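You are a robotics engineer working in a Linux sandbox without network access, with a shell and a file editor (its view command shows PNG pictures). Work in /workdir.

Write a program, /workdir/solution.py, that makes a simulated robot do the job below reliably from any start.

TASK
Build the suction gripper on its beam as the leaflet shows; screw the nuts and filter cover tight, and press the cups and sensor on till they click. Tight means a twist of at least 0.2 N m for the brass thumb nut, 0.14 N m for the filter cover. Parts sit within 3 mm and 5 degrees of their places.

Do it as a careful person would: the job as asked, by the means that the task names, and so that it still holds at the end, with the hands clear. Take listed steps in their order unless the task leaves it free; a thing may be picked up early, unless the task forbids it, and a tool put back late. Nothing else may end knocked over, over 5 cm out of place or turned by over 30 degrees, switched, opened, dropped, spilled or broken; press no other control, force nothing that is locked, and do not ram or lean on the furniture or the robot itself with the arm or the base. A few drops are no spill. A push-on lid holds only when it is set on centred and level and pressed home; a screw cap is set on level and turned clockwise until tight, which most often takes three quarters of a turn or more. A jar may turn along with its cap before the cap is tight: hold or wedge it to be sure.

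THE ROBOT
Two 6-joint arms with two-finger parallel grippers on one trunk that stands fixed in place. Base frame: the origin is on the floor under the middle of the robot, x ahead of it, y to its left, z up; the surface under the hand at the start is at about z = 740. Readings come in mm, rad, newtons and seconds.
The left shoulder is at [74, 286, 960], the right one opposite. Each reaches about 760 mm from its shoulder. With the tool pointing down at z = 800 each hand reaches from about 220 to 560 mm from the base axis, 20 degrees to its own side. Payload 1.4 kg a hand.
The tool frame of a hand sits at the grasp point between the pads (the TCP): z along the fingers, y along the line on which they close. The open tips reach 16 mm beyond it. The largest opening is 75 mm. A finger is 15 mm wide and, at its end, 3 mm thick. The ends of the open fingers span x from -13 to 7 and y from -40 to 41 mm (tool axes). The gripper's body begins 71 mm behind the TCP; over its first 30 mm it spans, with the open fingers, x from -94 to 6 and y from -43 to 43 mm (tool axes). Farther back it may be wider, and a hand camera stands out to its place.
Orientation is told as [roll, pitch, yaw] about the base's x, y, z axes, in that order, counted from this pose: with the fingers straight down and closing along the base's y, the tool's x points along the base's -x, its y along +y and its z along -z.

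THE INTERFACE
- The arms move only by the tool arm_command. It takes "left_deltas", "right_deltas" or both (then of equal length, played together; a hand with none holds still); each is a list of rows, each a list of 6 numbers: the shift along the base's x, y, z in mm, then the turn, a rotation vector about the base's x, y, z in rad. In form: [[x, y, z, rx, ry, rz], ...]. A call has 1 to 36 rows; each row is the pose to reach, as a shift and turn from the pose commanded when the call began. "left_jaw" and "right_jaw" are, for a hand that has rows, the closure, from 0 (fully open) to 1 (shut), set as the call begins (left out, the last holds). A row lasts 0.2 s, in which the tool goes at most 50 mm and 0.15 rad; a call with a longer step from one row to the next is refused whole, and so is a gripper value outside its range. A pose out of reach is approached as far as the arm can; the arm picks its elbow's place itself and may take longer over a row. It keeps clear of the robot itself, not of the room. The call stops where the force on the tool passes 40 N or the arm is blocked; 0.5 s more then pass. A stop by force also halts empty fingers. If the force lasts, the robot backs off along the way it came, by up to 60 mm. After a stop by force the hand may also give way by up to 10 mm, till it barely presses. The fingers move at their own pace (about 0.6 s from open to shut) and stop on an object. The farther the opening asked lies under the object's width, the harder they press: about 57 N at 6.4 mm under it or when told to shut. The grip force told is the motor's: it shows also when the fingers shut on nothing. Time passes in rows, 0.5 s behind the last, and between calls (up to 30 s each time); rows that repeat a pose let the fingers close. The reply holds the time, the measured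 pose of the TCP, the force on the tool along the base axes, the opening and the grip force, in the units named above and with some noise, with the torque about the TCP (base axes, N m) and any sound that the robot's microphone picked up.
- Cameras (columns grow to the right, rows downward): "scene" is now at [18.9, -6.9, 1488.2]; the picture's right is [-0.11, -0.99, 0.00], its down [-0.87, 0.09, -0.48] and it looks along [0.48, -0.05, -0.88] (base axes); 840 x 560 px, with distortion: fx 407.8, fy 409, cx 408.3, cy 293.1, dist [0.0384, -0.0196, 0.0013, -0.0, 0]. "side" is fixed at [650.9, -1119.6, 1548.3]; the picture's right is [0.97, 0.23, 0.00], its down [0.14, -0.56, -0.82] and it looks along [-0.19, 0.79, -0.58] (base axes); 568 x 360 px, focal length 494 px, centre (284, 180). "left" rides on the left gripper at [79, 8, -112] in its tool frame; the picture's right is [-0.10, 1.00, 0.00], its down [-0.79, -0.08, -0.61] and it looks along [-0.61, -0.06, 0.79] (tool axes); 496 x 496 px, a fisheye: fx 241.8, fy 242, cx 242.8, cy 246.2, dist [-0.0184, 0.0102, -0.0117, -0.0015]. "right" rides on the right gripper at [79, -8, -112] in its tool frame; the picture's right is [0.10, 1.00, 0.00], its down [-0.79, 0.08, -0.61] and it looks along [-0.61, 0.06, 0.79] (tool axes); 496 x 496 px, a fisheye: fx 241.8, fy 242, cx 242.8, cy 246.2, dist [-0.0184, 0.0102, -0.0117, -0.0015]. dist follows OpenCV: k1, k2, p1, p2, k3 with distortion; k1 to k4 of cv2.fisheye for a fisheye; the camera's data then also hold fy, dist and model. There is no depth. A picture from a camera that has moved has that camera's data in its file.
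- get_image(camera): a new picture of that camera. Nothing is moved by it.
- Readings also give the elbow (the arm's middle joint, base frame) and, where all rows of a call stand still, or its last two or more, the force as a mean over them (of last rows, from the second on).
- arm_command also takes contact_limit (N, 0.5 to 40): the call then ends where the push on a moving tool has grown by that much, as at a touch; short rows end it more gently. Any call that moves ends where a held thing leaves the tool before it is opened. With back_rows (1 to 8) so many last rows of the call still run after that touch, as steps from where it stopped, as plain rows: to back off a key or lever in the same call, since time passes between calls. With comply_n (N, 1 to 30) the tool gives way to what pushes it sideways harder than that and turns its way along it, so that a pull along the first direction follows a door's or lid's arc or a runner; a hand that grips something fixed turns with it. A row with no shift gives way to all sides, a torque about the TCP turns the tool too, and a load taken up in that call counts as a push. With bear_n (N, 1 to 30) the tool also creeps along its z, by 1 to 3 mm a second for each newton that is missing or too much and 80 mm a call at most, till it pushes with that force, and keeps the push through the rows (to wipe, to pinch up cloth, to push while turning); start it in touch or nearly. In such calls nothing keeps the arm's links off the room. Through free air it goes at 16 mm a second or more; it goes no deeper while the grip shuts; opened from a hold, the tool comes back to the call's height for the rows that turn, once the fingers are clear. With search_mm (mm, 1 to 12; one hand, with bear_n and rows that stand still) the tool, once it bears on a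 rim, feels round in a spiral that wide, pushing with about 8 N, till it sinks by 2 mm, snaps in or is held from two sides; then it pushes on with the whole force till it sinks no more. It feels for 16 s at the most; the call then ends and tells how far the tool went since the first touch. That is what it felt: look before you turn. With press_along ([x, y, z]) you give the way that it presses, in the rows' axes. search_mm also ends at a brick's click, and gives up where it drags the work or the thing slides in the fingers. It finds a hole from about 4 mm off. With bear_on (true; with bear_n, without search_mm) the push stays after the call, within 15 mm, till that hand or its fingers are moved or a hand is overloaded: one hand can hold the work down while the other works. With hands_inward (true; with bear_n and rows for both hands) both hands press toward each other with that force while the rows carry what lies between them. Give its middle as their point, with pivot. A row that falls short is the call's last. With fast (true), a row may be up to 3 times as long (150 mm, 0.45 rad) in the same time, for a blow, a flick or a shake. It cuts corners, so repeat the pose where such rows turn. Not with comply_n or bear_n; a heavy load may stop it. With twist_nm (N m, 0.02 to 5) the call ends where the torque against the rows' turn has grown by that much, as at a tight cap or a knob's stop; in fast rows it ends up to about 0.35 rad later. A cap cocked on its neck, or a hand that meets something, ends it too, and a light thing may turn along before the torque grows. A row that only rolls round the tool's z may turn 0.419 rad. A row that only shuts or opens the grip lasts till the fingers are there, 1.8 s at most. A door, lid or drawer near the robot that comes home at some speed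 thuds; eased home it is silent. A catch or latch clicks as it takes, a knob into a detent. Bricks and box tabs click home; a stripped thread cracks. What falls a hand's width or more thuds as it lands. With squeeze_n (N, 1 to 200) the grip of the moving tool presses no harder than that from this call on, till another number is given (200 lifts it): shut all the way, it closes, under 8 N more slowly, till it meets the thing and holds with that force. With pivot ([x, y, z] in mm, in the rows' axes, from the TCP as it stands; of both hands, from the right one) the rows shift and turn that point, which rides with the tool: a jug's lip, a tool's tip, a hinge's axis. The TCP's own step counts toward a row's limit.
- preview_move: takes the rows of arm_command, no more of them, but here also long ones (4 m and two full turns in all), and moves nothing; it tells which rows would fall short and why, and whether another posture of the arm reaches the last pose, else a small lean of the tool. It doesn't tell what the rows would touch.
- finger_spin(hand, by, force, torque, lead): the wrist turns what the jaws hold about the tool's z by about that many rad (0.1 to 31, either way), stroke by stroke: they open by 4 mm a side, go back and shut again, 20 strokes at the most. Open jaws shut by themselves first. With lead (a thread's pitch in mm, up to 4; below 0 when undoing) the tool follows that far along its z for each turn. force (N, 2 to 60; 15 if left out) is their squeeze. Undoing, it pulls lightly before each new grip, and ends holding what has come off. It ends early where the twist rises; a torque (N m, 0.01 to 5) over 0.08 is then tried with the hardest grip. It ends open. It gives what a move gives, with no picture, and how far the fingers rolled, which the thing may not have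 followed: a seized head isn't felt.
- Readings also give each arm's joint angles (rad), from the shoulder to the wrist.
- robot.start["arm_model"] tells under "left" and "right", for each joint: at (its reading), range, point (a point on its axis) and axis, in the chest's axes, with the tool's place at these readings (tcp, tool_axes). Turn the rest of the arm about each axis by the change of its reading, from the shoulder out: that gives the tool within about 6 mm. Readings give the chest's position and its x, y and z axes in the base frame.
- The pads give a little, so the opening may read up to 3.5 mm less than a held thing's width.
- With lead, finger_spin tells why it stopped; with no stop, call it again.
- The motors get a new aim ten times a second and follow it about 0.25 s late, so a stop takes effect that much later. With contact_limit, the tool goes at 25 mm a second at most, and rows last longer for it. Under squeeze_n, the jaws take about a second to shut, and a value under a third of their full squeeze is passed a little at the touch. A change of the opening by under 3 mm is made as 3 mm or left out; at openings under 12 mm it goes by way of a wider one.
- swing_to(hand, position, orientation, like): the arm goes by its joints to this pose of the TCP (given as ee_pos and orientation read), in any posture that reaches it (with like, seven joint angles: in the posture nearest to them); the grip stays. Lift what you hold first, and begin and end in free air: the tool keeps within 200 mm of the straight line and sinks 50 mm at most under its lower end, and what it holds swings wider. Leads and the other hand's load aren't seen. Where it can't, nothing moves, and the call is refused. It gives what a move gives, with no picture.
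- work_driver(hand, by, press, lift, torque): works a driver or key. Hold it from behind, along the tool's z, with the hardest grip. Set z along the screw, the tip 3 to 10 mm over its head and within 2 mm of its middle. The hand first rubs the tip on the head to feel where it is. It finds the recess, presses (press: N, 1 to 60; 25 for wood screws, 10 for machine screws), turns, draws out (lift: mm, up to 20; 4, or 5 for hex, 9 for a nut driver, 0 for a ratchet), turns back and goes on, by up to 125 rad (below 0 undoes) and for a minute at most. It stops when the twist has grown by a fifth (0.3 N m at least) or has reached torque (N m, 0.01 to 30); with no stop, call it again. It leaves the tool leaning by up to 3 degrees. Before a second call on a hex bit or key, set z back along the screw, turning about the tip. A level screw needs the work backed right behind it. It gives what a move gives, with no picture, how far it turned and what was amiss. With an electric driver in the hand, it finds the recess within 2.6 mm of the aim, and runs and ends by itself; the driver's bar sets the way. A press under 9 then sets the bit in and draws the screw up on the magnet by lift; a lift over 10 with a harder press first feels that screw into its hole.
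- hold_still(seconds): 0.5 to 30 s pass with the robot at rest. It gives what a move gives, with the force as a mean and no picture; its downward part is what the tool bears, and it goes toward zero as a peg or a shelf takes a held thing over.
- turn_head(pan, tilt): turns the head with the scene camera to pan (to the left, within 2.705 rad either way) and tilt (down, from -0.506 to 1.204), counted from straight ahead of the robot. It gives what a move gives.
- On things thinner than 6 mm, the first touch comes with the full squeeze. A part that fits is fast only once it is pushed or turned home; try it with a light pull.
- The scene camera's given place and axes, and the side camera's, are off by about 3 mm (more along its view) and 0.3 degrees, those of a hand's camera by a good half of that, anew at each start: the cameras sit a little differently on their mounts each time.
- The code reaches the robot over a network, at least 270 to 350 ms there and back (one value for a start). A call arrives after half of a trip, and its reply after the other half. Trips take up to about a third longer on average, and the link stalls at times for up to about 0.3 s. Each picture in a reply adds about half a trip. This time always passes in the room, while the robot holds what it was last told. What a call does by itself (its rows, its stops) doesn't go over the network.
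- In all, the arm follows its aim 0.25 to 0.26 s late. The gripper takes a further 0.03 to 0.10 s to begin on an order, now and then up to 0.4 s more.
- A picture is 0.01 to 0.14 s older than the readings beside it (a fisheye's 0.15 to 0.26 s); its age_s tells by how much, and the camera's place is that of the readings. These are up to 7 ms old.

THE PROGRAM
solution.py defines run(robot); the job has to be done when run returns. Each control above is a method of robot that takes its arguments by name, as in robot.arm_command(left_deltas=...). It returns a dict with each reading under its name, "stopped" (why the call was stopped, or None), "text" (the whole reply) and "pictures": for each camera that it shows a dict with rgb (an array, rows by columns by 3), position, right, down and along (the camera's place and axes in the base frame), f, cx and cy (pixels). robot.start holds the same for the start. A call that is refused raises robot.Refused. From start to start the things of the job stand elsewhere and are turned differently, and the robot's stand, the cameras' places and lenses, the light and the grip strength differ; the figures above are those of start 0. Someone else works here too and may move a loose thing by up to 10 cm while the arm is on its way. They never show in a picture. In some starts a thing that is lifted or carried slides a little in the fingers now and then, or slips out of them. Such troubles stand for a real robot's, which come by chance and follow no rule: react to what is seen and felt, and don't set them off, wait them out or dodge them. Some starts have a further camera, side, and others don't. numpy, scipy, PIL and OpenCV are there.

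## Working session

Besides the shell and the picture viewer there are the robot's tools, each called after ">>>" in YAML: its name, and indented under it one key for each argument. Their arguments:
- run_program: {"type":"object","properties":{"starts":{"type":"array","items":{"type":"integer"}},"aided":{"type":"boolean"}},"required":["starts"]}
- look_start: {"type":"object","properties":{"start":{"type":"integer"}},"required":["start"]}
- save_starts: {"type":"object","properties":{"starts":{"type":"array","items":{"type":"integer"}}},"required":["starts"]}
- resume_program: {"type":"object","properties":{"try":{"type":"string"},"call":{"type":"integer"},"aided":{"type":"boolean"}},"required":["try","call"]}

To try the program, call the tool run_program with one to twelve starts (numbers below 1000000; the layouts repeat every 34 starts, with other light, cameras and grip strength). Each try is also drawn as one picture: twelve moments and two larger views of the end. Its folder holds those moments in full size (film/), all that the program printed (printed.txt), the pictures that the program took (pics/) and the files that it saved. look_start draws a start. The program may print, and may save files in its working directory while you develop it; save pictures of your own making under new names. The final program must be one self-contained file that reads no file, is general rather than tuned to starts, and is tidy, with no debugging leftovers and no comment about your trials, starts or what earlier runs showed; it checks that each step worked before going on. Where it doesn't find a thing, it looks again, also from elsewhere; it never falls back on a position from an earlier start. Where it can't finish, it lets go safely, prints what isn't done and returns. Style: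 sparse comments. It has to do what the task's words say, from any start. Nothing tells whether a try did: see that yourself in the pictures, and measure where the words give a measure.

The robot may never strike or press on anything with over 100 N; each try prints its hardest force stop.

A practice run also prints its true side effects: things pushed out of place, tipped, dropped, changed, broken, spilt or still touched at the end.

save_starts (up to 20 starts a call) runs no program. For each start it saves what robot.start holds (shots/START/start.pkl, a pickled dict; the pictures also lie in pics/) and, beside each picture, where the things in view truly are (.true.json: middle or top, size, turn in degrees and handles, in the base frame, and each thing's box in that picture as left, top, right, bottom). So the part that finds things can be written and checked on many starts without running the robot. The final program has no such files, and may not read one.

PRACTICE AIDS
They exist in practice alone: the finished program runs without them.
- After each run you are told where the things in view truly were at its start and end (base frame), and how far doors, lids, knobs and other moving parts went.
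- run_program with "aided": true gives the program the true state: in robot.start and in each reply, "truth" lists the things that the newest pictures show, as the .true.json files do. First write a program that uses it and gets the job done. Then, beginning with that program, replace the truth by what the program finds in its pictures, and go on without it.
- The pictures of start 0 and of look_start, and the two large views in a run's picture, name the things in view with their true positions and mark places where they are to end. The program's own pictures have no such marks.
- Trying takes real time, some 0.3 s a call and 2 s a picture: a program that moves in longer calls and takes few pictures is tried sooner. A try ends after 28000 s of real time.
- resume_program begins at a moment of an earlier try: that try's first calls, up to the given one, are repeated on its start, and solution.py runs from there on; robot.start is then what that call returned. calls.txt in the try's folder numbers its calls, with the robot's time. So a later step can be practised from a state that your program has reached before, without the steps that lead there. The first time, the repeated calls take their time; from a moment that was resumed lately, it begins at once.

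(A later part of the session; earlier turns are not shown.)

```bash
cd /workdir; cat src/50_plan.py
```

```text
# ---------------------------------------------------------------- planning

GRIP = np.array([1.0, 0, 8])    # tool axes: the middle of a hold
TIP = np.array([6.0, 0, 15.5])  # and where the shut fingers press
LEAN_STEP = rad(5)
LEANS, HEADINGS = np.arange(-7, 14) * LEAN_STEP, rad(np.arange(-180, 180, 7.5))
RELAY = 3.0                     # cost of setting a part down and taking it up again

# A handle closes along one of the part's axes, or on something round where the axis is None.
Handle = namedtuple("Handle", "point axis width cost lift", defaults=(0, 0))
HANDLES = {
    "cross arm": [Handle((0, y, 22), 0, 22, cost) for y, cost in ((0, 0), (-28, 2), (28, 2), (-56, 6), (56, 6))]
    + [Handle((0, y, 35), None, 10.6, 7) for y in (-NIPPLE_Y, NIPPLE_Y)],
    "nut": [Handle((0, 0, 13), None, 25.5), Handle((0, 0, 13), None, 25.5, 2, 4.5), Handle((0, 0, 7), 2, 13.9, 5)],
    "cup": [Handle((0, 0, 13), None, 22.8), Handle((0, 0, 13), None, 22.8, 2, 5.5), Handle((0, 0, 11.5), 2, 23, 5)],
    "filter": [Handle((0, 0, 16), None, 16), Handle((0, 0, 16), None, 16, 2, 5.5), Handle((0, 0, 11), 2, 22, 4)],
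    "cover": [Handle((0, 0, 24), None, 29.6), Handle((0, 0, 17.7), 2, 35.4, 4)],
    "sensor": [Handle((0, 0, 20), 1, 33.8), Handle((0, 0, 20), 0, 18, 0.5), Handle((0, 0, 15), 2, 29.8, 3)],
}
Hold = namedtuple("Hold", "arm handle opening point headings costs")
Move = namedtuple("Move", "cost part hold heading lean seat spot end_heading end_lean", defaults=(None,) * 8)
NO_MOVE = Move(np.inf)


def cheapest(moves):
    return min(moves, key=lambda move: move.cost, default=NO_MOVE)


def lowest_index(costs):
    return np.unravel_index(costs.argmin(), costs.shape)


def grasp_pose(point, heading, lean, reach=GRIP):
    return tool_pose(point, heading, lean) @ pose(None, -reach)


def heading_and_lean(T):
    along = T[:3, 2] @ rz(yaw_of(T))
    return yaw_of(T), np.arctan2(along[0], -along[2])


@functools.lru_cache(None)
def hand_cloud(hand, opening):
    """Points on the fingers, the gripper's body, the camera and the wrist, in tool axes."""
    z = np.arange(16, -72, -3.0)
    back, front, thick = (np.interp(-z, -FINGER[:, 0], FINGER[:, k]) for k in (1, 2, 3))
    fingers = [np.c_[x, s * (opening / 2 + k * thick), z] for s in (-1, 1) for x in (back, front) for k in (0, 1)]
    tips = corners((-0.5, 2, 4.5), (-opening / 2 - 1, opening / 2 + 1), [16])
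    across = np.linspace(-46, 46, 11)
    body = [corners(np.linspace(-94, 13, 12), across, [-65]), corners((-94, 13), across, (-74, -83, -92, -100))]
    camera = apply(nominal_mount(SIDE[hand]), corners((-12, -4, 4, 12), (-12, -4, 4, 12), (-22, -10, 2)))
    wrist = WRIST + 58 * unit(corners(*[(-3, -1, 1, 3)] * 3))
    return np.vstack(fingers + [tips] + body + [camera, wrist]).astype(np.float32)


class Relief:
    """Height map of the table, widened by several margins."""

    MARGINS = (0, 2.5, 5, 7.5, 10)

    def __init__(self, world, without=None, ghosts=()):
        heights = world.ground()
        for body in world.bodies(without, *world.leaflet) + list(ghosts):
            draw(heights, body)
        self.levels, self.wall = [cv2.dilate(heights, disc(margin)) for margin in self.MARGINS], world.wall

    @staticmethod
    def place(poses, cloud):
        poses = poses.astype(np.float32)
        return cloud @ poses[:, :3, :3].transpose(0, 2, 1) + poses[:, None, :3, 3]

    def clearance(self, poses, cloud):
        """Room round the cloud at each pose; room under it counts for more than room beside it."""
        X = self.place(poses, cloud)
        (i, j), z = cells(X), X[..., 2]
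        room, near = np.full(z.shape, 12.0), z - self.levels[-1][i, j] < 5
        i, j, z = i[near], j[near], z[near]
        room[near] = np.min([np.hypot(max(margin - CELL / 2, 0), 2.5 * np.maximum(z - heights[i, j], 0))
                             for margin, heights in zip(self.MARGINS, self.levels)], 0)
        return np.minimum(room.min(1), 0.5 * (self.wall - X[..., 1].max(1)))

    def headroom(self, poses, cloud):
        X = self.place(poses, cloud)
        return (X[..., 2] - cv2.dilate(self.levels[-1], disc(10))[cells(X)]).min(1)


def lean_cost(lean):
    return ((lean - rad(18)) / rad(28))**2


def rate(arm, relief, point, headings, opening, reach=GRIP, fine=False):
    """How awkward it is to have the hand at a point, for each heading and lean; fine work wants a bent elbow."""
    T = np.tile(np.eye(4), (len(headings), len(LEANS), 1, 1))
    T[..., :3, :3] = np.array([rz(h) for h in headings])[:, None] @ np.array([ry(-lean) @ DOWN for lean in LEANS])
    T[..., :3, 3] = point - T[..., :3, :3] @ reach
    slack = np.minimum(arm.slack(T), arm.slack(raised(T, 30)) + 0.06)
    room = np.zeros(slack.shape)
    room[slack > 0.12] = relief.clearance(T[slack > 0.12], hand_cloud(arm.name, round(opening)))
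    turn = wrap(headings - bearing(point - shoulder(arm.name)))[:, None]
    costs = lean_cost(LEANS) + (turn / rad(75))**2 + 20 * np.maximum(0.45 - slack, 0)**2 + 0.14 * np.maximum(7.5 - room, 0)**2
    if fine:
        costs = costs + 12 * np.maximum(1.1 - inverse(arm.name, T)[..., 2], 0)**2
    return np.where(room > 1.5, costs, np.inf)


def closings(part, handle):
    """Where the fingers take a handle, and the headings at which they close level on it."""
    point, axis = apply(part.T, handle.point), part.T[:3, 2]
    point[2] = max(point[2], apply(part.T, part.shape.hull)[:, 2].min() + 12.5) + handle.lift
    if handle.axis is None:
        return point, HEADINGS if abs(axis[2]) > 0.97 else bearing(axis) + np.array([0, np.pi])
    across = part.T[:3, handle.axis]
    return point, bearing(across) + np.array([-0.5, 0.5] if abs(across[2]) < 0.25 else []) * np.pi


def tippings(part, heading):
    """Ways to set down a part held at this heading: lean steps to make, the tip that leaves it at rest, and the cost."""
    ahead, aside, up = part.T[:3, 2] @ rz(heading)
    if part.upright or abs(aside) > 0.3:
        return [(0, 0.0, 0.0)]
    ways = []
    for rest in (0, np.pi / 2, -np.pi / 2):
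        tip = wrap(np.arctan2(ahead, up) - rest)
        for steps in range(-len(LEANS) + 1, len(LEANS)):
            short = abs(tip - steps * LEAN_STEP)
            if short < rad(19) and abs(steps) <= abs(tip) / LEAN_STEP + 0.5:
                ways.append((steps, tip, (short / rad(14))**2))
    return ways


def stepped(costs, steps):
    """Costs over the leans, read so many steps further on."""
    k = np.arange(len(LEANS)) + steps
    return np.where((k >= 0) & (k < len(LEANS)), costs[..., k % len(LEANS)], np.inf)


class Planner:
    """Chooses hands, holds and places for the things as they stand now."""

    def __init__(self, world, arms):
        self.world, self.arms, self.relief, self.placings = world, arms, Relief(world), {}

    def holds(self, part, relief):
        found, best = [], np.inf
        for handle, (spare, extra) in itertools.product(HANDLES[part.kind], ((16, 0), (9, 1.5))):
            point, headings = closings(part, handle)
            extra += handle.cost
            if len(headings) == 0 or (len(headings) > 2 and best < extra + 1):
                continue
            trailing = (part.centre - point)[:2] @ [np.cos(headings), np.sin(headings)] < -15
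            for arm in self.arms:
                costs = rate(arm, relief, point, headings, handle.width + spare) + extra
                costs[np.ix_(trailing, LEANS > rad(31))] = np.inf
                if np.isfinite(costs.min()):
                    found.append(Hold(arm, handle, handle.width + spare, point, headings, costs))
                    best = min(best, costs.min())
        return found

    def effort(self, part, ghosts=()):
        """The cost of the easiest hold on a part."""
        return min([hold.costs.min() for hold in self.holds(part, Relief(self.world, part, ghosts))] + [np.inf])

    def placing(self, seat, arm, handle, turn):
        """Headings and costs for holding a part at its seat, with room to turn it to and fro."""
        key = seat, arm, handle, turn
        if key not in self.placings:
            point, headings = closings(Part(seat.kind, seat.home @ pose(rz(turn))), handle)
            costs = sum(rate(arm, self.relief, point, headings + swing, handle.width + 12, fine=True) for swing in (-0.22, 0.22))
            self.placings[key] = headings, costs + 3.0 * (LEANS < 0)
        return self.placings[key]

    def ease(self, seat):
        handles = [handle for handle in HANDLES[seat.kind] if handle.cost < 3]
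        return min(self.placing(seat, arm, handle, 0)[1].min() + handle.cost for arm in self.arms for handle in handles)

    def direct(self, part, holds, seat):
        """The best way to carry a part to its seat in one hold."""
        moves = []
        for hold in holds if part.upright else ():
            if part.kind in ROUND:
                headings, costs = self.placing(seat, hold.arm, hold.handle, 0)
                total = hold.costs.min(0) + costs.min(0)
                k = total.argmin()
                moves.append(Move(total[k], part, hold, hold.headings[hold.costs[:, k].argmin()], LEANS[k],
                                  seat, None, headings[costs[:, k].argmin()], LEANS[k]))
            for turn in (0, np.pi) if hold.handle.axis is not None and hold.handle.cost < 3 else ():
                headings, costs = self.placing(seat, hold.arm, hold.handle, turn)
                i, k = lowest_index(hold.costs + costs)
                moves.append(Move(hold.costs[i, k] + costs[i, k], part, hold, hold.headings[i], LEANS[k],
                                  seat, None, headings[i], LEANS[k]))
        return cheapest(moves)

    def ghosts(self, kind, bars=None):
        """What will stand on the beam, or on some of its cross arms, by the last part of a kind."""
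        order = list(NEEDED)
        return [seat for seat in self.world.seats if not seat.filled and order.index(seat.kind) <= order.index(kind)
                and (bars is None or any(abs(seat.p[1] - bar.p[1]) < 20 for bar in bars))]

    def spots(self, without):
        """Free places on the table, and a map of the room round each cell."""
        taken = np.zeros(GRID.shape[:2], np.float32)
        for body in self.world.bodies(without) + self.ghosts("sensor"):
            draw(taken, body)
        room = cv2.distanceTransform(((taken == 0) & self.world.top).astype(np.uint8), cv2.DIST_L2, 5) * CELL
        reach = np.array([norm(GRID - shoulder(hand)[:2], axis=-1) for hand in SIDE])
        merit = np.where((room > 27) & (reach.min(0) < 620), np.minimum(room, 50) - 0.04 * abs(reach - 470).mean(0), -99)
        found = []
        while merit.max() > -99 and len(found) < 22:
            found.append(GRID[lowest_index(-merit)])
            merit[norm(GRID - found[-1], axis=-1) < 50] = -99
        return found, room

    def onward(self, part, relief, seats):
        """What it will cost to bring a part to one of the seats from where it would then rest."""
        holds, ease = self.holds(part, relief), min([*map(self.ease, seats), 50])
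        costs = [hold.costs.min() + 3 * RELAY + ease for hold in holds] + [np.inf]
        if part.upright:
            return min([c - RELAY for c in costs] + [self.direct(part, holds, seat).cost for seat in seats])
        for hold in holds:
            for heading, row in zip(hold.headings, hold.costs) if len(hold.headings) == 2 else ():
                costs += [(row + stepped(lean_cost(LEANS), steps)).min() + cost + RELAY + ease
                          for steps, tip, cost in tippings(part, heading)
                          if (ry(-tip) @ rz(-heading) @ part.T[:3, 2])[2] > 0.9]
        return min(costs)

    def puts(self, part, holds, spots):
        """Ways to set a part down elsewhere: the move, the part at rest there, and a key for its like."""
        relief, headings, tables = Relief(self.world, part), HEADINGS[::2], {}
        for hold in holds:
            spins = part.kind in ROUND and len(hold.headings) > 2
            for i in [None] if spins else np.argsort(hold.costs.min(1))[:2]:
                rows = hold.costs.argmin(0) if spins else np.full(len(LEANS), i)
                pick, heading = hold.costs[rows, np.arange(len(LEANS))], hold.headings[rows[0]]
                local = pose(rz(-heading)) @ shifted(part.T, -hold.point)
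                for steps, tip, extra in tippings(part, heading):
                    if not np.isfinite((pick + stepped(0 * LEANS, steps)).min()):
                        continue
                    tipped = pose(ry(-steps * LEAN_STEP)) @ local
                    height = round(0.5 - apply(tipped, part.shape.hull)[:, 2].min() / 2) * 2 - 1
                    rest = ry(-tip) @ local[:3, :3]
                    plain = part.kind in ROUND and rest[2, 2] > 0.9
                    for n, spot in enumerate(spots):
                        key = hold.arm, n, height, hold.opening
                        if key not in tables:
                            tables[key] = rate(hold.arm, relief, np.r_[spot, TABLE + height], headings, hold.opening)
                        total = pick + stepped(tables[key], steps) + extra + RELAY
                        for j in [lowest_index(total)[0]] if plain else np.flatnonzero(np.isfinite(total.min(1))):
                            k, R = total[j].argmin(), rz(headings[j])
                            move = Move(total[j, k], part, hold, hold.headings[rows[k]], LEANS[k],
                                        None, spot, headings[j], LEANS[k] + steps * LEAN_STEP)
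                            xy = spot + R[:2] @ apply(tipped, part.shape.centre)
                            yield move, R @ rest, xy, (n, plain or tuple(np.round(5 * R @ rest)[:, 1:].flat))

    def relocation(self, part, holds, seats, in_the_way=False):
        """The best way to set a part down where it is easier to take to one of the seats."""
        later, (spots, room) = Relief(self.world, part, self.ghosts(part.kind)), self.spots(None if in_the_way else part)
        outline, ease = part.shape.edges(UP)[0], min([*map(self.ease, seats), 50])
        best, known, staying = NO_MOVE, {}, self.onward(part, later, seats)
        for move, R, xy, key in sorted(self.puts(part, holds, spots), key=lambda put: put[0].cost):
            if move.cost + ease >= best.cost:
                break
            if move.cost + ease + (RELAY + 2) * (R[2, 2] < 0.9) >= best.cost:
                continue
            if key not in known:
                there = self.world.resting(part.kind, R, xy)
                free = room[cells(apply(there.T, outline))].min()
                known[key] = min(self.onward(there, later, seats), 99) + (max(36 - free, 0) / 14)**2 if free > 10 else np.inf
            if known[key] < min(staying, 99) - 1 or in_the_way:
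                best = cheapest([best, move._replace(cost=move.cost + known[key])])
        return best

    def open_seats(self, kind):
        return [seat for seat in self.world.seats if seat.kind == kind and not seat.filled]

    def clearing(self, part):
        return self.relocation(part, self.holds(part, Relief(self.world, part)), self.open_seats(part.kind), True)

    def unloading(self, arm, part, handle):
        """The best way to set down a part that is in the hand."""
        heading, lean = heading_and_lean(arm.tool)
        costs = np.where(abs(LEANS - lean) == abs(LEANS - lean).min(), 0, np.inf)[None]
        hold = Hold(arm, handle, handle.width + 14, apply(arm.tool, GRIP), np.array([heading]), costs)
        return self.relocation(part, [hold], self.open_seats(part.kind), True)

    def next_move(self, kind):
        parts, seats = [part for part in self.world.loose if part.kind == kind], self.open_seats(kind)
        holds = [self.holds(part, Relief(self.world, part)) for part in parts]
        effort = np.array([min([hold.costs.min() for hold in ways] + [200]) for ways in holds])
        direct = [[self.direct(part, ways, seat) for seat in seats] for part, ways in zip(parts, holds)]
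        relayed = effort[:, None] + RELAY + np.minimum([self.ease(seat) for seat in seats], 200)
        costs = np.minimum([[move.cost for move in row] for row in direct], relayed + 1.5)
        due = np.array([seat.p[0] > max(other.p[0] for other in seats) - 50 for seat in seats])
        urge = np.zeros(len(parts))
        if kind == "cross arm":
            urge = np.minimum([self.effort(part, self.ghosts(kind)) for part in parts], effort + 20) - effort
        pairs = [(i, j) for i, j in zip(*linear_sum_assignment(costs * (1 + 0.2 * due)))]
        for i, j in sorted(pairs, key=lambda p: (not due[p[1]], costs[p] - urge[p[0]])):
            move = direct[i][j]
            if move.cost > relayed[i, j] + 0.5:
                move = cheapest([move, self.relocation(parts[i], holds[i], [seats[j]])])
            if np.isfinite(move.cost):
                return self.rescue(move) or move
        return cheapest(self.clearing(other) for part in parts for other in self.world.loose
                        if other is not part and norm(other.centre - part.centre) < other.shape.radius + 50)

    def rescue(self, move):
        """A move for a part that this cross arm and what goes on it would shut in."""
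        if move.seat is None or move.part.kind != "cross arm":
            return None
        bars = [seat for seat in self.world.fitted if seat.kind == "cross arm"] + [move.seat]
        for part in sorted(self.world.loose, key=lambda part: part.p[0]):
            if part is not move.part and part.centre[0] > self.world.beam.p[0] - 150:
                later = self.effort(part, self.ghosts(part.kind, bars))
                if later > 4 and later > self.effort(part) + 1.5:
                    clearing = self.clearing(part)
                    if np.isfinite(clearing.cost):
                        return clearing
        return None

    def stance(self, point, seat):
        """The best hand for pressing at a point, with its heading and lean."""
        relief = Relief(self.world, seat)
        tables = [rate(arm, relief, point, HEADINGS, 0, TIP, True) + 6 * np.maximum(rad(30) - LEANS, 0) for arm in self.arms]
        n, i, k = lowest_index(np.array(tables))
        if not np.isfinite(tables[n][i, k]):
            raise Trouble(f"no room to press the {seat.kind}")
        return self.arms[n], HEADINGS[i], LEANS[k]

    def sweep(self, seat, opening):
        """The best hand and lean for screwing a part, and the headings between which it turns."""
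        relief, point, best = Relief(self.world, seat), apply(seat.home, HANDLES[seat.kind][0].point), (np.inf,)
        for arm in self.arms:
            costs = rate(arm, relief, point, HEADINGS, opening) + 3.0 * (LEANS < 0)
            for steps in range(3, 17):
                window = np.array([np.roll(costs, -n, 0) for n in range(steps + 1)])
                total = window.max(0) + window.mean(0) + 3 * (16 / steps - 1)
                i, k = lowest_index(total)
                if total[i, k] < best[0]:
                    best = total[i, k], arm, LEANS[k], HEADINGS[i] + steps * rad(7.5), HEADINGS[i]
        if not np.isfinite(best[0]):
            raise Trouble(f"no room to turn the {seat.kind}")
        return best[1:]
```

```bash
cd /workdir; sed -n 1,400p src/60_job.py
```

```text
# ---------------------------------------------------------------- the job

SQUEEZE = {"cross arm": 200, "nut": 30, "cup": 200, "filter": 15, "cover": 25, "sensor": 30}
CUP_HOLD = 20.5     # opening that holds a cup without closing its bore
# Height over the seat on top of the pin, the drop that tells it has entered, the push and the turns to feel with.
Feel = namedtuple("Feel", "rise drop force angles")
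FEEL = {
    "cross arm": Feel(STUD_TOP - BEAM_TOP, 5.0, 3, (0.2, -0.2, 0.1, 0)),
    "nut": Feel(12.5, 3.0, 3, (0.2, -0.15, 0.2, 0)),
    "cup": Feel(NIPPLE_TOP - NIPPLE_FOOT, 2.6, 0, ()),
    "filter": Feel(FILTER_PIN - FILTER_SEAT, 2.5, 3, (0.15, -0.15, 0)),
    "cover": Feel(FILTER_SEAT - COVER_SEAT, -1.5, 3, (0.2, -0.2, 0)),
    "sensor": Feel(SENSOR_PIN - BEAM_TOP, 3.0, 3, (0.07, -0.07, 0.04, 0)),
}
LOOSE_HEIGHT = {"cross arm": 2, "nut": 9, "cup": 6.5, "filter": 2.5, "cover": 9, "sensor": 7}   # when just set on
TIGHT = {"nut": 0.2, "cover": 0.14}


class Search:
    """Where a hole may lie from where it is seen, along and across the hand's heading; each miss narrows it."""

    STEP = 0.125
    OFFSETS = np.stack(np.meshgrid(np.arange(-5, 5.1, STEP), np.arange(-3, 3.1, STEP), indexing="ij"), -1)

    def __init__(self, middle, spread, reach):
        self.odds, self.reach = (1 + norm((self.OFFSETS - middle) / spread, axis=-1)**2 / 4)**-3, reach

    def aim(self):
        return self.OFFSETS[lowest_index(-gaussian_filter(self.odds, 0.7 * np.array(self.reach) / self.STEP))]

    def miss(self, offset):
        self.odds *= 1 - 0.8 * np.exp(-norm((self.OFFSETS - offset) / self.reach, axis=-1)**4)


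class Job:
    def __init__(self, robot):
        self.robot, self.arms, self.world = robot, [Arm(robot, name) for name in SIDE], None
        self.unparked, self.active = list(self.arms), None
        self.held = self.hold = self.hold_doubt = self.handle = None
        self.bias, self.sought, self.last_seen = {}, 0, None

    # ---- moving

    def park(self, arm):
        target = tool_pose(PARK * [1, -SIDE[arm.name], 1], 0, 0.1)
        if self.world is None:
            arm.glide(target)
        else:
            self.fly(arm, target)
        self.unparked.remove(arm)

    def travel(self, arm, target, opening=None):
        for other in [other for other in self.unparked if other is not arm]:
            self.park(other)
        self.unparked, self.active = [arm], arm
        self.fly(arm, target, opening)

    def fly(self, arm, target, opening=None):
        """Lifts the hand, swings it over whatever lies between and lowers it to the target."""
        start, centre, relief = arm.tool, shoulder(arm.name), Relief(self.world)
        cloud = hand_cloud(arm.name, round(max(arm.opening, opening or 0)))
        if self.held:
            cloud = np.vstack([cloud, apply(self.hold, self.held.shape.edges(UP)[0])])
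        a, b = (bearing(T[:3, 3] - centre) for T in (start, target))
        A, B, step = turned(start, -a, centre), turned(target, -b, centre), gap(start, target)
        turn = yaw_of(B) - yaw_of(A)
        shares = np.linspace(0, 1, int(max(norm(step[:3]) / 25, norm(step[3:]) / 0.1, abs(turn) / 0.1)) + 2)
        path = np.array([self.reachable(arm, turned(blend(A, B, t, turn), a + t * (b - a), centre), cloud) for t in shares])
        need = maximum_filter1d(path[:, 2, 3] + 16 - relief.headroom(path, cloud), 5)
        need = np.minimum(np.maximum.accumulate(need), np.maximum.accumulate(need[::-1])[::-1])
        path = [self.reachable(arm, raised(T, max(z - T[2, 3], 0)), cloud) for T, z in zip(path, need)]
        if path[0][2, 3] > start[2, 3] + 8:
            arm.glide(raised(start, min(25, path[0][2, 3] - start[2, 3])), path[0], speed=110, free=False)
        if path[-1][2, 3] > target[2, 3] + 8:
            arm.glide(*path[1:], opening=opening)
            arm.glide(target, speed=110)
        else:
            arm.glide(*path[1:-1], target, opening=opening)

    def reachable(self, arm, T, cloud):
        """The pose, moved off the wall and toward or from the shoulder as far as it has to be."""
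        T = shifted(T, [0, min(self.world.wall - 12 - apply(T, cloud)[:, 1].max(), 0), 0])
        way = unit((T[:3, 3] - shoulder(arm.name)) * [1, 1, 0])
        shifts = np.arange(0, 150, 3).repeat(2) * np.tile([-1, 1], 50)
        poses = shifted(np.tile(T, (len(shifts), 1, 1)), np.outer(shifts, way))
        return poses[np.minimum(arm.slack(poses), 0.12).argmax()]

    def rise(self, arm, height, opening=None):
        cloud = hand_cloud(arm.name, round(arm.opening))
        arm.glide(raised(arm.tool, height / 2), self.reachable(arm, raised(arm.tool, height), cloud),
                  speed=60, opening=opening, free=False)

    # ---- looking

    def follow(self):
        if self.held:
            self.held.T = self.active.tool @ self.hold

    def look(self, arm):
        view = arm.picture()
        view.balance(self.world.beam.p)
        self.follow()
        C0 = view.C
        marks = self.world.marks
        view.score = arm.calibrate(view, marks, self.world.bodies(*marks) + [self.held] * bool(self.held))
        note('look', arm.name, view.score, deg(gap(C0, view.C)))
        self.follow()
        return view

    def find_beam(self):
        score, beam = find_beam(View(self.robot.start["pictures"]["scene"]))
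        for pan in (0.0, -0.3, 0.3):
            if score > 0.45:
                break
            for arm in list(self.unparked):
                self.park(arm)
            self.robot.turn_head(pan=pan, tilt=1.0)
            score, beam = find_beam(View(self.robot.get_image(camera="scene")["pictures"]["scene"]))
        note('beam', score, beam and beam.p)
        if score < 0.35:
            raise Trouble("the beam was not found")
        return beam

    def survey(self, shift=0.0):
        """Pictures of the whole table from both hands."""
        views, beam = [], self.world.beam.p
        for arm in sorted(self.arms, key=lambda arm: arm not in self.unparked):
            side = -SIDE[arm.name]
            stations = [(-150, 170, 960, -0.2, 5), (-190, 310, 940, 0, -8), (-190, 80, 940, -0.3, -8), (-50, 170, 900, -0.9, 25),
                        (-40, 170, 900, 0.6, 25), (10, 310, 920, 0, 12), (0, 90, 910, -0.4, 15)]
            for x, y, z, heading, lean in stations:
                poses = [tool_pose((beam[0] + x, beam[1] + side * y, z), side * (heading + shift), rad(more))
                         for more in range(lean, 50, 3)]
                self.travel(arm, next((T for T in poses if arm.slack(T) > 0.3), max(poses, key=arm.slack)), 75)
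                view = self.look(arm)
                snap('survey', view, [self.world.beam])
                view = view if view.score else self.look(arm)
                if view.score:
                    views.append(view)
        if len(views) < 4:
            raise Trouble("the hands' cameras do not find the beam")
        return views

    def begin(self):
        beam = self.find_beam()
        for arm in self.arms:
            score, seat = arm.seat_camera(View(self.robot.start["pictures"][arm.name]))
            note('seat', arm.name, score)
            arm.seat = seat if score > 0.35 else arm.seat
        if self.arms[0] in self.unparked:
            self.park(self.arms[0])
        self.world = World(beam)
        views = self.survey()
        self.world.map_table(views)
        self.world.search(views)

    def inspect(self, point):
        """Close pictures of a place from three sides."""
        relief, views = Relief(self.world), []
        point = np.r_[point[:2], TABLE + 125]
        tables = [(rate(arm, relief, point, HEADINGS, 75) + 0.5 * (arm is not self.active), arm) for arm in self.arms]
        costs, arm = min(tables, key=lambda table: table[0].min())
        while not np.isfinite(costs.min()) and point[0] > 200:
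            point = point - [25, 0, 0]
            costs = rate(arm, relief, point, HEADINGS, 75)
        costs = costs + 2 * lean_cost(LEANS + rad(18))
        for _ in range(3):
            i, k = lowest_index(costs)
            if np.isfinite(costs[i, k]):
                self.travel(arm, grasp_pose(point, HEADINGS[i], LEANS[k]), 75)
                views.append(self.look(arm))
                snap('inspect', views[-1], self.world.loose + self.world.fitted, self.world.bodies())
            costs = costs + 10 * np.exp(-(wrap(HEADINGS - HEADINGS[i]) / rad(40))**2)[:, None]
        return views

    def find_missing(self, kind):
        """Looks for lost parts: where one was last seen, then all over the table."""
        def lost():
            return sum(map(self.world.missing, NEEDED))

        if lost() > self.sought or self.world.missing(kind):
            if self.last_seen is not None:
                self.world.search(self.inspect(self.last_seen))
            for shift in (0.3, -0.3):
                if lost() > self.sought or self.world.missing(kind):
                    self.world.search(self.survey(shift))
        self.sought, self.last_seen = lost(), None

    def refit(self, arm, view, part):
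        """Fits a loose part anew in a view. Returns whether it is still there."""
        S = np.diag([part.doubt, part.doubt, 0.1] + [1e-4 if part.upright else 0.03] * 2
                    + [1e-4 if part.upright and part.kind in ROUND else 0.03 * part.doubt])**2
        S[:3, :3] += arm.doubt_at(view, part.centre)
        others = self.world.around(part)
        fit = view.fit([part], others, S, (6, 4, 3, 2, 2), part.centre)
        if fit.score < 0.55:
            S[:2, :2] += 25 * np.eye(2)
            wide = view.fit([part], others, S, (14, 10, 6, 4, 3, 2, 2), part.centre)
            fit = wide if wide.score > fit.score + 0.12 else fit
        note('  refit', part.kind, fit.score, int(fit.count), deg(fit.x), part.centre)
        snap('refit', view, [part.moved(fit.D)], others)
        if self.world.absent(view, part, fit):
            return False
        if fit.score > 0.25 and fit.count > 15:
            part.T, part.doubt = fit.D @ part.T, min(part.doubt, 0.8)
        return True

    def lose(self, part, view):
        self.world.loose.remove(part)
        self.last_seen = part.centre
        for found in self.world.search([view]):
            found.doubt = 3.0
        raise Trouble(f"the {part.kind} is not where it was")

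    def sight(self, arm, seat=None):
        """Measures how the held part sits in the fingers, and where a cup's pin is."""
        view, part = self.look(arm), self.held
        others, R, across = self.world.around(part), np.kron(np.eye(2), arm.tool[:3, :3]), arm.tool[:3, 1]
        slips = np.array([np.r_[0.7 * UP, 0, 0, 0], np.r_[0.3 * across, 0, 0, 0], np.r_[0, 0, 0, 0.012 * across]])
        S = R @ self.hold_doubt @ R.T + slips.T @ slips + np.diag([0.08] * 3 + [0.003] * 3)**2
        # A cup's size in the picture tells its range poorly, and shows it too far when seen from the side.
        ray = np.r_[unit(part.centre - view.eye), 0, 0, 0] * (part.kind == "cup")
        blur, too_far = 3.0**2 * np.outer(ray, ray), ray * np.interp(-ray[2], [0.36, 0.54, 0.7], [3.3, 2.2, 0.3])
        fit = view.fit([part], others, S + blur, (5, 3, 3, 2), part.centre)
        note('  held', part.kind, fit.score, int(fit.count), deg(fit.x), arm.opening, 'range', ray @ (fit.x - too_far), ray[2])
        if fit.score < 0.55:
            wide = S + np.diag([1.5] * 3 + [0.02] * 3)**2 + (slips.T * [20, 1, 200]) @ slips
            starts = [np.r_[0, 0, dz, turn * across] for dz in (0, -4, 4) for turn in (0, -0.15, 0.15)]
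            slid = max((view.fit([part], others, wide + blur, (10, 7, 5, 3, 3, 2), part.centre, x) for x in starts),
                       key=lambda f: f.score)
            note('  slid?', slid.score, int(slid.count), deg(slid.x))
            if slid.score > max(fit.score + 0.15, 0.45):
                fit, S = slid, wide
        snap('held', view, [part.moved(fit.D)], others)
        if self.world.absent(view, part, fit):
            self.held, self.last_seen = None, part.centre if arm.slip is None else arm.slip
            raise Trouble(f"the {part.kind} is not in the fingers")
        if fit.score > 0.25:
            W = np.linalg.inv(S + blur)
            part.T = twist(S @ W @ (fit.x - too_far), part.centre) @ part.T
            S = S - S @ (W - W @ np.linalg.solve(fit.info + W, W)) @ S
        self.hold, self.hold_doubt, arm.slip = inv(arm.tool) @ part.T, R.T @ S @ R, None
        if seat is not None and seat.kind == "cup":
            pin, ray = Body(PIN, pose(None, seat.home[:3, 3])), unit(seat.home[:3, 3] - view.eye)
            pin_fit = max((view.fit([pin], [part], [1.0] * 3 + [1e-4] * 3, (4, 3, 3), start=np.r_[side * across, 0, 0, 0])
                           for side in (0, -1.5, 1.5)), key=lambda f: f.score)
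            note('  pin', pin_fit.score, int(pin_fit.count), pin_fit.x[:3] @ rz(yaw_of(arm.tool)))
            if pin_fit.score > 0.55 and pin_fit.count > 8:
                seat.T = shifted(seat.home, pin_fit.x[:3] - ray * (ray @ pin_fit.x[:3]))

    def touch(self, arm, error):
        """Corrects the hold from a touch that shows the held part to be so much higher than it was thought."""
        up = np.r_[arm.tool[2, :3], 0, 0, 0]
        gain = self.hold_doubt @ up / (up @ self.hold_doubt @ up + 0.5**2)
        self.hold = twist(gain * error, apply(self.hold, self.held.shape.centre)) @ self.hold
        self.hold_doubt = self.hold_doubt - np.outer(gain, up @ self.hold_doubt)

    def measure(self, arm, seat):
        """Fits a part that was set on its seat. Returns its height over the seat, or None where it isn't there."""
        view, others = self.look(arm), self.world.around(seat)
        spread = [0.6, 0.6, 3, 0.04, 0.04, 1e-4 if seat.kind in ROUND else 0.03]
        if seat.kind == "cross arm":
            spread[3:5] = 0.02, 0.02
        starts = [np.r_[0, 0, dz, 0, 0, 0] for dz in (0, -3, 3)]
        fit = max((view.fit([seat], others, spread, (5, 3, 2, 2), start=x) for x in starts), key=lambda f: f.score)
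        snap('measure', view, [seat.moved(fit.D)], others)
        note('  measure', seat.kind, fit.score, int(fit.count), deg(gap(seat.home, fit.D @ seat.T)))
        if self.world.absent(view, seat, fit):
            return None
        seat.T = fit.D @ seat.T if fit.score > 0.2 else seat.T
        return seat.p[2] - seat.home[2, 3]

    # ---- handling

    def pick(self, move):
        part, arm, handle = move.part, move.hold.arm, move.hold.handle

        def grasp():
            point, headings = closings(part, handle)
            return grasp_pose(point, headings[abs(wrap(headings - move.heading)).argmin()], move.lean)

        def in_sight(height):
            eye = (raised(grasp(), height) @ arm.mount)[:3, 3]
            return np.mean(cast([part] + self.world.around(part), eye, unit(inner - eye))[2] == 0)

        inner = apply(part.T, part.shape.centre + 0.7 * (part.shape.hull - part.shape.centre))
        heights = [h for h in (45, 65, 85, 105) if h == 45 or arm.slack(raised(grasp(), h)) > 0.06]
        over = max(heights, key=lambda h: min(in_sight(h), 0.75))
        cloud = hand_cloud(arm.name, round(move.hold.opening))
        self.travel(arm, self.reachable(arm, raised(grasp(), over), cloud), move.hold.opening)
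        for height in (13, 0):
            view, before = self.look(arm), part.centre
            if not self.refit(arm, view, part):
                self.lose(part, view)
            if self.world.recheck(view, part.centre, part):
                self.last_seen = part.centre
                self.world.search([view])
                raise Trouble("a part nearby has been moved")
            if norm(part.centre - before) > 4 and Relief(self.world, part).clearance(grasp()[None], cloud)[0] < 1.5:
                raise Trouble(f"no room for the fingers at the {part.kind}")
            lead = [raised(grasp(), min(over - 5, 40))] if norm(part.centre - before) > 3 and height else []
            arm.glide(*lead, raised(grasp(), height), speed=80 if height else 50)
        if arm.settle(grasp(), (1.0, 1.0, 0.8, 0.02), GRIP) > 5:
            raise Trouble(f"the hand does not get to the {part.kind}")
        note('at grasp', deg(gap(grasp(), arm.tool)))
        soft = part.kind == "cup"
        arm.grip(CUP_HOLD if soft else 0, 6, squeeze_n=SQUEEZE[part.kind])
        for _ in range(3):
            if soft and abs(arm.opening - CUP_HOLD + 0.2) > 0.45:
                arm.grip(CUP_HOLD + 7)
                arm.grip(CUP_HOLD, 5)
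        note('closed', arm.opening, arm.reply[arm.name + '_grip_force'], true_of(part))
        if not soft and not handle.width - 4.5 < arm.opening < handle.width + 3:
            arm.grip(move.hold.opening)
            part.doubt = 4.0
            raise Trouble(f"the fingers did not take the {part.kind}")
        self.world.loose.remove(part)
        self.held, self.handle, self.hold = part, handle, self.squared(part, handle, inv(arm.tool) @ part.T)
        self.hold_doubt, arm.slip = np.diag([1.4, 0.8, 1.2, 0.02, 0.025, 0.02])**2, None

    @staticmethod
    def squared(part, handle, hold):
        """A part's pose in the tool's axes once the fingers have centred it and turned it square."""
        R, point = hold[:3, :3], apply(hold, handle.point)
        if handle.axis is None:
            R = expm(-np.arcsin(R[1, 2]) * unit(np.cross(R[:, 2], [0, 1, 0]))) @ R
            R = R @ rz(np.arctan2(-R[1, 0], R[1, 1])) if part.kind in ROUND else R
        else:
            across = R[:, handle.axis] * np.sign(R[1, handle.axis])
            R = expm(np.cross(across, [0, 1, 0])) @ R
        return pose(R, point * [1, 0, 1] - R @ handle.point)

    def release(self, arm, opening):
        arm.relax()
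        self.follow()
        self.held = None
        arm.grip(opening, 4)

    def put(self, move):
        arm, part = move.hold.arm, self.held

        def goal(height):
            T = grasp_pose(np.r_[move.spot, TABLE], move.end_heading, move.end_lean)
            return raised(T, TABLE + height - apply(T @ self.hold, part.shape.hull)[:, 2].min())

        self.travel(arm, goal(20))
        self.sight(arm)
        arm.glide(goal(2.5), speed=50)
        arm.settle(goal(2), (3, 3, 1, 0.05), GRIP, 3)
        arm.send(arm.dip_commands(apply(arm.tool, GRIP), 3))
        note('put', apply(arm.tool @ self.hold, part.shape.hull)[:, 2].min(), arm.force)
        self.release(arm, move.hold.opening)
        R = part.T[:3, :3]
        if part.kind in ROUND and abs(R[2, 2]) < 0.7:
            R = rz(bearing(R[:, 2])) @ ry(rad(84 if part.kind == "cup" else 90))
        else:
            k = abs(R[2]).argmax()
            axis = np.cross(R[:, k] * np.sign(R[2, k]), UP)
            R = expm(unit(axis) * np.arcsin(norm(axis))) @ R
        swing = 0.6 * (R - part.T[:3, :3]) @ part.shape.centre
        part = self.world.resting(part.kind, R, (part.centre + swing)[:2])
        part.doubt = 3.0
        self.world.loose.append(part)
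        self.rise(arm, 40)
        view = self.look(arm)
        if not self.refit(arm, view, part):
            self.lose(part, view)
        part.doubt = 2.5

    def goal(self, move, height, offset=(0, 0)):
        """The tool's pose that has the held part over its seat, offset along and across the heading."""
        seat, grip = move.seat, inv(self.hold)
        if seat.kind in ROUND:
            S = pose(rz(move.end_heading - yaw_of(grip)), seat.p)
        else:
            S = min((seat.T @ pose(rz(turn)) for turn in (0, np.pi)), key=lambda S: abs(wrap(yaw_of(S @ grip) - move.end_heading)))
        return shifted(S @ grip, rz(move.end_heading) @ [*offset, height])

    @property
    def foot(self):
        return apply(self.active.tool, self.hold[:3, 3])

    def standing(self, move):
        """The held part's foot from its seat: along the heading, across it and up."""
        return (self.foot - move.seat.p) @ rz(move.end_heading)

    def tap(self, move, offset):
        """Lowers a cup on its pin by the shoulder alone. Returns where it came down, or None if it went on."""
        arm, top = move.hold.arm, FEEL["cup"].rise - 0.4
        slant = arm.slant(self.foot)
        for _ in range(4):
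            hover = self.goal(move, top + 4, offset + 4 * slant)
            if abs(heading_and_lean(hover)[1] - move.end_lean) > rad(11):
                raise Trouble("the cup has turned in the fingers")
            arm.settle(hover, (0.45, 0.18, 2.0, 0.035), self.hold[:3, 3], 4, slant)
            self.sight(arm, move.seat)
            *over, height = self.standing(move)
            tried = over - slant * (height - top)
```

```bash
cd /workdir; sed -n 401,900p src/60_job.py
```

```text
            if (abs(tried - offset) < (0.65, 0.27)).all():
                break
        note('hover', offset, tried, self.standing(move), np.degrees(self.held.T[:3, 2] @ rz(move.end_heading))[:2], true_of(self.held))
        for depth, limit in ((height - top + 5.5, 4.3), (5.0, 5.6)):
            arm.send(arm.dip_commands(self.foot, depth))
            self.sight(arm, move.seat)
            stand, ray = self.standing(move), (self.foot - (arm.tool @ arm.mount)[:3, 3]) @ rz(move.end_heading)
            level = stand[2] - stand[0] * ray[2] / ray[0]      # errors of range cancel in this
            note('TAP', offset, tried, stand, level, np.degrees(self.held.T[:3, 2] @ rz(move.end_heading))[:2], true_of(self.held))
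            if level < limit and norm(stand[:2]) < 3:
                return None
            if level > 6.8 and stand[2] < top + 1.2:
                break
        if abs(stand[2] - top) < 2.5 and (level > 6.5 or abs(stand[0]) > 2):
            self.touch(arm, top - stand[2])
            tried = tried + (self.standing(move) - stand)[:2]
            note('touched', tried)
        self.lift_off(move)
        return tried

    def lift_off(self, move):
        arm = move.hold.arm
        for _ in range(3):
            short = FEEL[move.seat.kind].rise + 3 - self.standing(move)[2]
            if short > 1:
                arm.send(arm.dip_commands(self.foot, -short))
        arm.relax()

    def twirl(self, move, offset):
        """Works the held part onto its pin. Returns where it came down, or None if it went on."""
        arm, kind, feel = move.hold.arm, move.seat.kind, FEEL[move.seat.kind]
        arm.glide(self.goal(move, feel.rise + 3.2, offset), speed=40)
        for again in (True, False):
            arm.settle(self.goal(move, feel.rise + 1.8, offset + [0.4, 0]), (0.4, 0.35, 0.8, 0.02), self.hold[:3, 3], 5)
            if again:
                self.sight(arm)
        note('hover', offset, self.standing(move), np.degrees(self.held.T[:3, 2] @ rz(move.end_heading))[:2], true_of(self.held))
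        arm.twirl(self.goal(move, feel.rise, offset), self.foot, 2.3, feel.force, feel.angles)
        note('twirl', kind, self.standing(move), arm.force @ rz(move.end_heading), arm.opening)
        entered = self.standing(move)[2] < feel.rise - feel.drop
        if entered and kind in ("cross arm", "filter", "sensor"):
            for height, force in ((9, 4), (0, 4), (0, 7), (0, 12))[kind != "cross arm":]:
                if force < 10 or self.standing(move)[2] > LOOSE_HEIGHT[kind]:
                    arm.push(self.goal(move, height), self.foot, force)
                note('push', self.standing(move), arm.force @ rz(move.end_heading))
            entered = self.standing(move)[2] < LOOSE_HEIGHT[kind] + 1.5
        if entered:
            return None
        self.rise(arm, max(feel.rise + 4 - self.standing(move)[2], 4))
        return offset

    def insert(self, move):
        """Feels the held part onto its pin and lets it go there."""
        arm, seat, kind = move.hold.arm, move.seat, move.seat.kind
        seat.T, snaps, clear = seat.home, arm.snaps, 29 if kind == "cover" else FEEL[kind].rise
        self.travel(arm, self.goal(move, clear + 14))
        self.sight(arm, seat)
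        if kind in ("cover", "cup"):
            arm.glide(self.goal(move, clear + 4.5, (0.8, 0)), speed=40)
            self.sight(arm, seat)
        if kind == "cover":
            arm.settle(self.goal(move, clear + 3), (0.8, 0.8, 1.5, 0.02), self.hold[:3, 3])
        bias = self.bias.setdefault((arm.name, kind), np.array([0.6 * (kind != "cup"), 0]))
        search = Search(bias, (0.9, 0.35), (1.0, 0.45)) if kind == "cup" else Search(bias, (1.6, 0.8), (1.4, 1.4))
        for _ in range(14 if kind == "cup" else 10):
            offset = search.aim()
            missed = self.tap(move, offset) if kind == "cup" else self.twirl(move, offset)
            if missed is None:
                break
            search.miss(missed)
        else:
            raise Trouble(f"the {kind} does not find its pin")
        bias += 0.3 * (offset - bias)
        probe_note(self, move)
        clicked = kind == "sensor" and (arm.snaps > snaps or arm.snap_down(self.foot))
        self.release(arm, self.handle.width + 12)
        seat.T, seat.filled = raised(seat.home, {"nut": 6, "cover": 6, "cup": 1.5, "sensor": 3 * (not clicked)}.get(kind, 0)), True
        self.rise(arm, 32)
        height = self.measure(arm, seat)
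        if height is None or height > LOOSE_HEIGHT[kind] or tilt_of(seat.T) > (0.06 if kind == "cross arm" else 0.2):
            self.examine(seat)
        if clicked or kind in ("cross arm", "filter"):
            seat.T, seat.fast = seat.home, True

    def examine(self, seat):
        """Looks at a doubtful part from all sides, and counts it loose or lost unless it sits on its seat."""
        views, others, tried = self.inspect(seat.p), self.world.around(seat), []
        for height in (0, 4, 8, FEEL[seat.kind].rise):
            part = Part(seat.kind, raised(seat.home, height))
            spread = [1.0, 1.0, 2.0, 0.05, 0.05, 1e-4 if seat.kind in ROUND else 0.04]
            locate(views, part, others, spread, (5, 3, 2))
            tried.append((locate(views, part, others, spread, (3, 2)), part))
        score, part = max(tried, key=lambda t: t[0])
        off = gap(seat.home, part.T)
        note('examine', seat.kind, score, deg(off))
        if score > 0.35 and off[2] < LOOSE_HEIGHT[seat.kind] and norm(off[:2]) < 2.5 and tilt_of(part.T) < 0.22 and seat.tries < 4:
            seat.T = part.T
            return
        seat.filled, seat.tries, seat.T, self.last_seen = False, 0, seat.home, seat.p
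        if score > 0.35:
            self.world.loose.append(part)
        else:
            self.world.search(views)
        raise Trouble(f"the {seat.kind} does not sit on its seat")

    def screw(self, seat):
        handle = HANDLES[seat.kind][0]
        opening, home = handle.width + 13, seat.home[:3, 3]
        arm, lean, first, last = Planner(self.world, self.arms).sweep(seat, opening)
        sweep, middle, feed = first - last, (first + last) / 2, (1.0 if seat.kind == "nut" else 1.6) / (2 * np.pi)
        note('screw', seat.kind, arm.name, np.degrees([lean, first, last]))

        def at(heading):
            return grasp_pose(home + UP * (height + handle.point[2]), heading, lean)

        def turn(to, opening, wait, force=0.0, **options):
            heading = middle + wrap(yaw_of(arm.tool) - middle)
            reply = arm.stroke(at(heading), home, to - heading, opening, wait, force, **options)
            return reply["stopped"], wrap(yaw_of(arm.tool) - middle) + middle - heading

        def measured():
            arm.grip(opening, 3)
            found = self.measure(arm, seat)
            if found is None:
                self.rise(arm, 35)
                self.examine(seat)
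            return np.clip(seat.p[2] - home[2], 0, 9)

        height, budget = np.clip(seat.p[2] - home[2], 0, 9), 12 * 2 * np.pi
        self.travel(arm, raised(at(first), 35), opening)
        height = measured()
        arm.glide(at(first), speed=50)
        arm.settle(at(first), point=GRIP)
        unseen = 0.0
        while budget > 0:
            stopped, angle = turn(last, 0, 5, 3 * (height > 4.5), squeeze_n=20, twist_nm=0.15)
            note('stroke', np.degrees(angle), (apply(arm.tool, GRIP) - home) @ rz(middle), arm.force, arm.twist_about(home), arm.opening, height)
            budget, unseen, height = budget - sweep, unseen - angle, max(height + feed * angle, 0)
            if stopped or unseen > (2.5 if height > 4.5 else 7):
                arm.relax()
                height, unseen = measured(), 0.0
            if stopped and height > 2.5:
                turn(middle, opening, 1)
                turn(first, 0, 5, squeeze_n=20)
            elif stopped:
                turn(min(middle + rad(25), first), opening, 1)
                arm.settle(at(yaw_of(arm.tool)), (0.7, 0.7, 1, 0.03), GRIP)
                seat.fast = self.tighten(arm, home, 1.5 * TIGHT[seat.kind] + 0.13 + 0.15 * np.sin(abs(lean)))
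                arm.relax()
                if seat.fast:
                    break
            turn(first, opening, 3)
        arm.grip(opening, 3)
        self.rise(arm, 32)
        height = self.measure(arm, seat)
        seat.fast = seat.fast and height is not None and height < 2.5
        if not seat.fast:
            self.examine(seat)
            raise Trouble(f"the {seat.kind} is not tight")
        seat.T = seat.home

    @staticmethod
    def tighten(arm, centre, torque):
        """Turns in small steps with the hardest grip. Returns whether the torque was reached."""
        arm.grip(0, 6, squeeze_n=200)
        start, twists = arm.tool, [0]
        for angle in rad(np.arange(4, 49, 4)):
            reply = arm.send(arm.commands_for([turned(start, -angle, centre)])[0] * 4)
            twists.append(arm.twist_about(centre))
            note('  tighten', np.degrees([angle, yaw_of(arm.tool) - yaw_of(start)]), twists[-1], arm.force, arm.opening)
            if reply["stopped"] or np.mean(twists[-2:]) > torque or twists[-1] > torque + 0.1:
                return not reply["stopped"]
        return False

    def press(self, seat):
        """Presses a part home with the shut fingers."""
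        top = seat.shape.hull[:, 2].max()
        arm, heading, lean = Planner(self.world, self.arms).stance(seat.home[:3, 3] + UP * top, seat)
        note('press', seat.kind, arm.name, np.degrees([heading, lean]))
        ahead, seat.tries = (-1, 1.5, -3.5, 0)[seat.tries % 4], seat.tries + 1

        def above(height):
            point = np.r_[seat.home[:2, 3], seat.p[2] + top + height] + rz(heading)[:, 0] * ahead
            return grasp_pose(point, heading, lean, TIP)

        self.travel(arm, above(18))
        arm.grip(0, 4, squeeze_n=10)
        self.look(arm)
        arm.glide(above(3), speed=40)
        arm.settle(above(2), (0.8, 0.6, 1, 0.03), TIP)
        note('above', (apply(arm.tool, TIP) - seat.home[:3, 3]) @ rz(heading), seat.p[2] - seat.home[2, 3])
        arm.send(arm.dip_commands(apply(arm.tool, TIP), 6))
        note('touch', (apply(arm.tool, TIP) - seat.home[:3, 3]) @ rz(heading))
        seat.fast = arm.snap_down(apply(arm.tool, TIP))
        self.rise(arm, 20)
        arm.grip(50, 3)
        seat.T = seat.home
        height = self.measure(arm, seat)
        note('pressed', seat.fast, height, true_of(seat))
        if not seat.fast or height is None:
            seat.fast = False
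            self.examine(seat)
            raise Trouble(f"the {seat.kind} did not click")
        seat.T = seat.home

    # ---- the whole

    def step(self, kind):
        """Does the next thing toward fitting all parts of a kind."""
        for part in [part for part in self.world.loose if part.centre[2] > TABLE + BEAM_TOP]:
            move = Planner(self.world, self.arms).clearing(part)
            if move.part is not None:
                note('===== off the work', describe(move))
                self.pick(move)
                return self.put(move)
            self.world.loose.remove(part)
        for seat in self.world.fitted:
            if not seat.fast and seat.kind in TIGHT:
                return self.screw(seat)
            if not seat.fast and seat.kind in ("cup", "sensor"):
                return self.press(seat)
        self.find_missing(kind)
        if not any(part.kind == kind for part in self.world.loose):
            raise Trouble(f"no {kind} was found")
        move = Planner(self.world, self.arms).next_move(kind)
        if move.part is None:
            self.world.loose = [part for part in self.world.loose if part.kind != kind]
            raise Trouble(f"no {kind} can be reached")
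        note('=====', describe(move))
        self.pick(move)
        return self.put(move) if move.seat is None else self.insert(move)

    def recover(self):
        """Lifts the hand clear and sets down what it still holds."""
        arm = self.active
        arm.unsettle(0.08)
        arm.relax()
        try:
            self.rise(arm, 30)
        except Trouble:
            self.last_seen, self.held = arm.tool[:3, 3], None
            arm.grip(min(arm.opening + 12, 75))
            self.rise(arm, 30)
        if self.held:
            self.sight(arm)
            move = Planner(self.world, self.arms).unloading(arm, self.held, self.handle)
            if move.part is None:
                raise Trouble(f"no place for the {self.held.kind}")
            note('===== unload', describe(move))
            self.put(move)

    def build(self):
        self.begin()
        for kind in NEEDED:
            setbacks, steps, shaken = 0, 0, False
            while shaken or not all(seat.fast for seat in self.world.seats if seat.kind == kind):
                checkpoint(self, shaken)
                try:
                    steps += 1
                    if shaken:
                        self.recover()
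                    else:
                        self.step(kind)
                    shaken = False
                except (Trouble, self.robot.Refused) as trouble:
                    note('TROUBLE', repr(trouble))
                    setbacks, shaken = setbacks + 1, True
                    if setbacks > 8 + 2 * NEEDED[kind]:
                        raise Trouble(str(trouble))
                if steps > 40 + 12 * NEEDED[kind]:
                    raise Trouble(f"the {kind} takes too many tries")

    def withdraw(self):
        """Lets go of anything held, low over the table, and takes the hands away."""
        for _ in range(3):
            try:
                if self.held:
                    self.recover()
                for arm in list(self.unparked):
                    self.park(arm)
                return
            except (Trouble, self.robot.Refused):
                continue


def run(robot):
    robot = tap(robot)
    job = Job(robot)
    job = restored(job)
    try:
        job.build()
    except (Trouble, robot.Refused) as trouble:
        print("Stopped:", trouble)
    job.withdraw()
    left = [seat.kind for seat in job.world.seats if not seat.fast] if job.world else list(NEEDED)
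    print("Not done: " + ", ".join(left) if left else "The suction gripper is built.")
```

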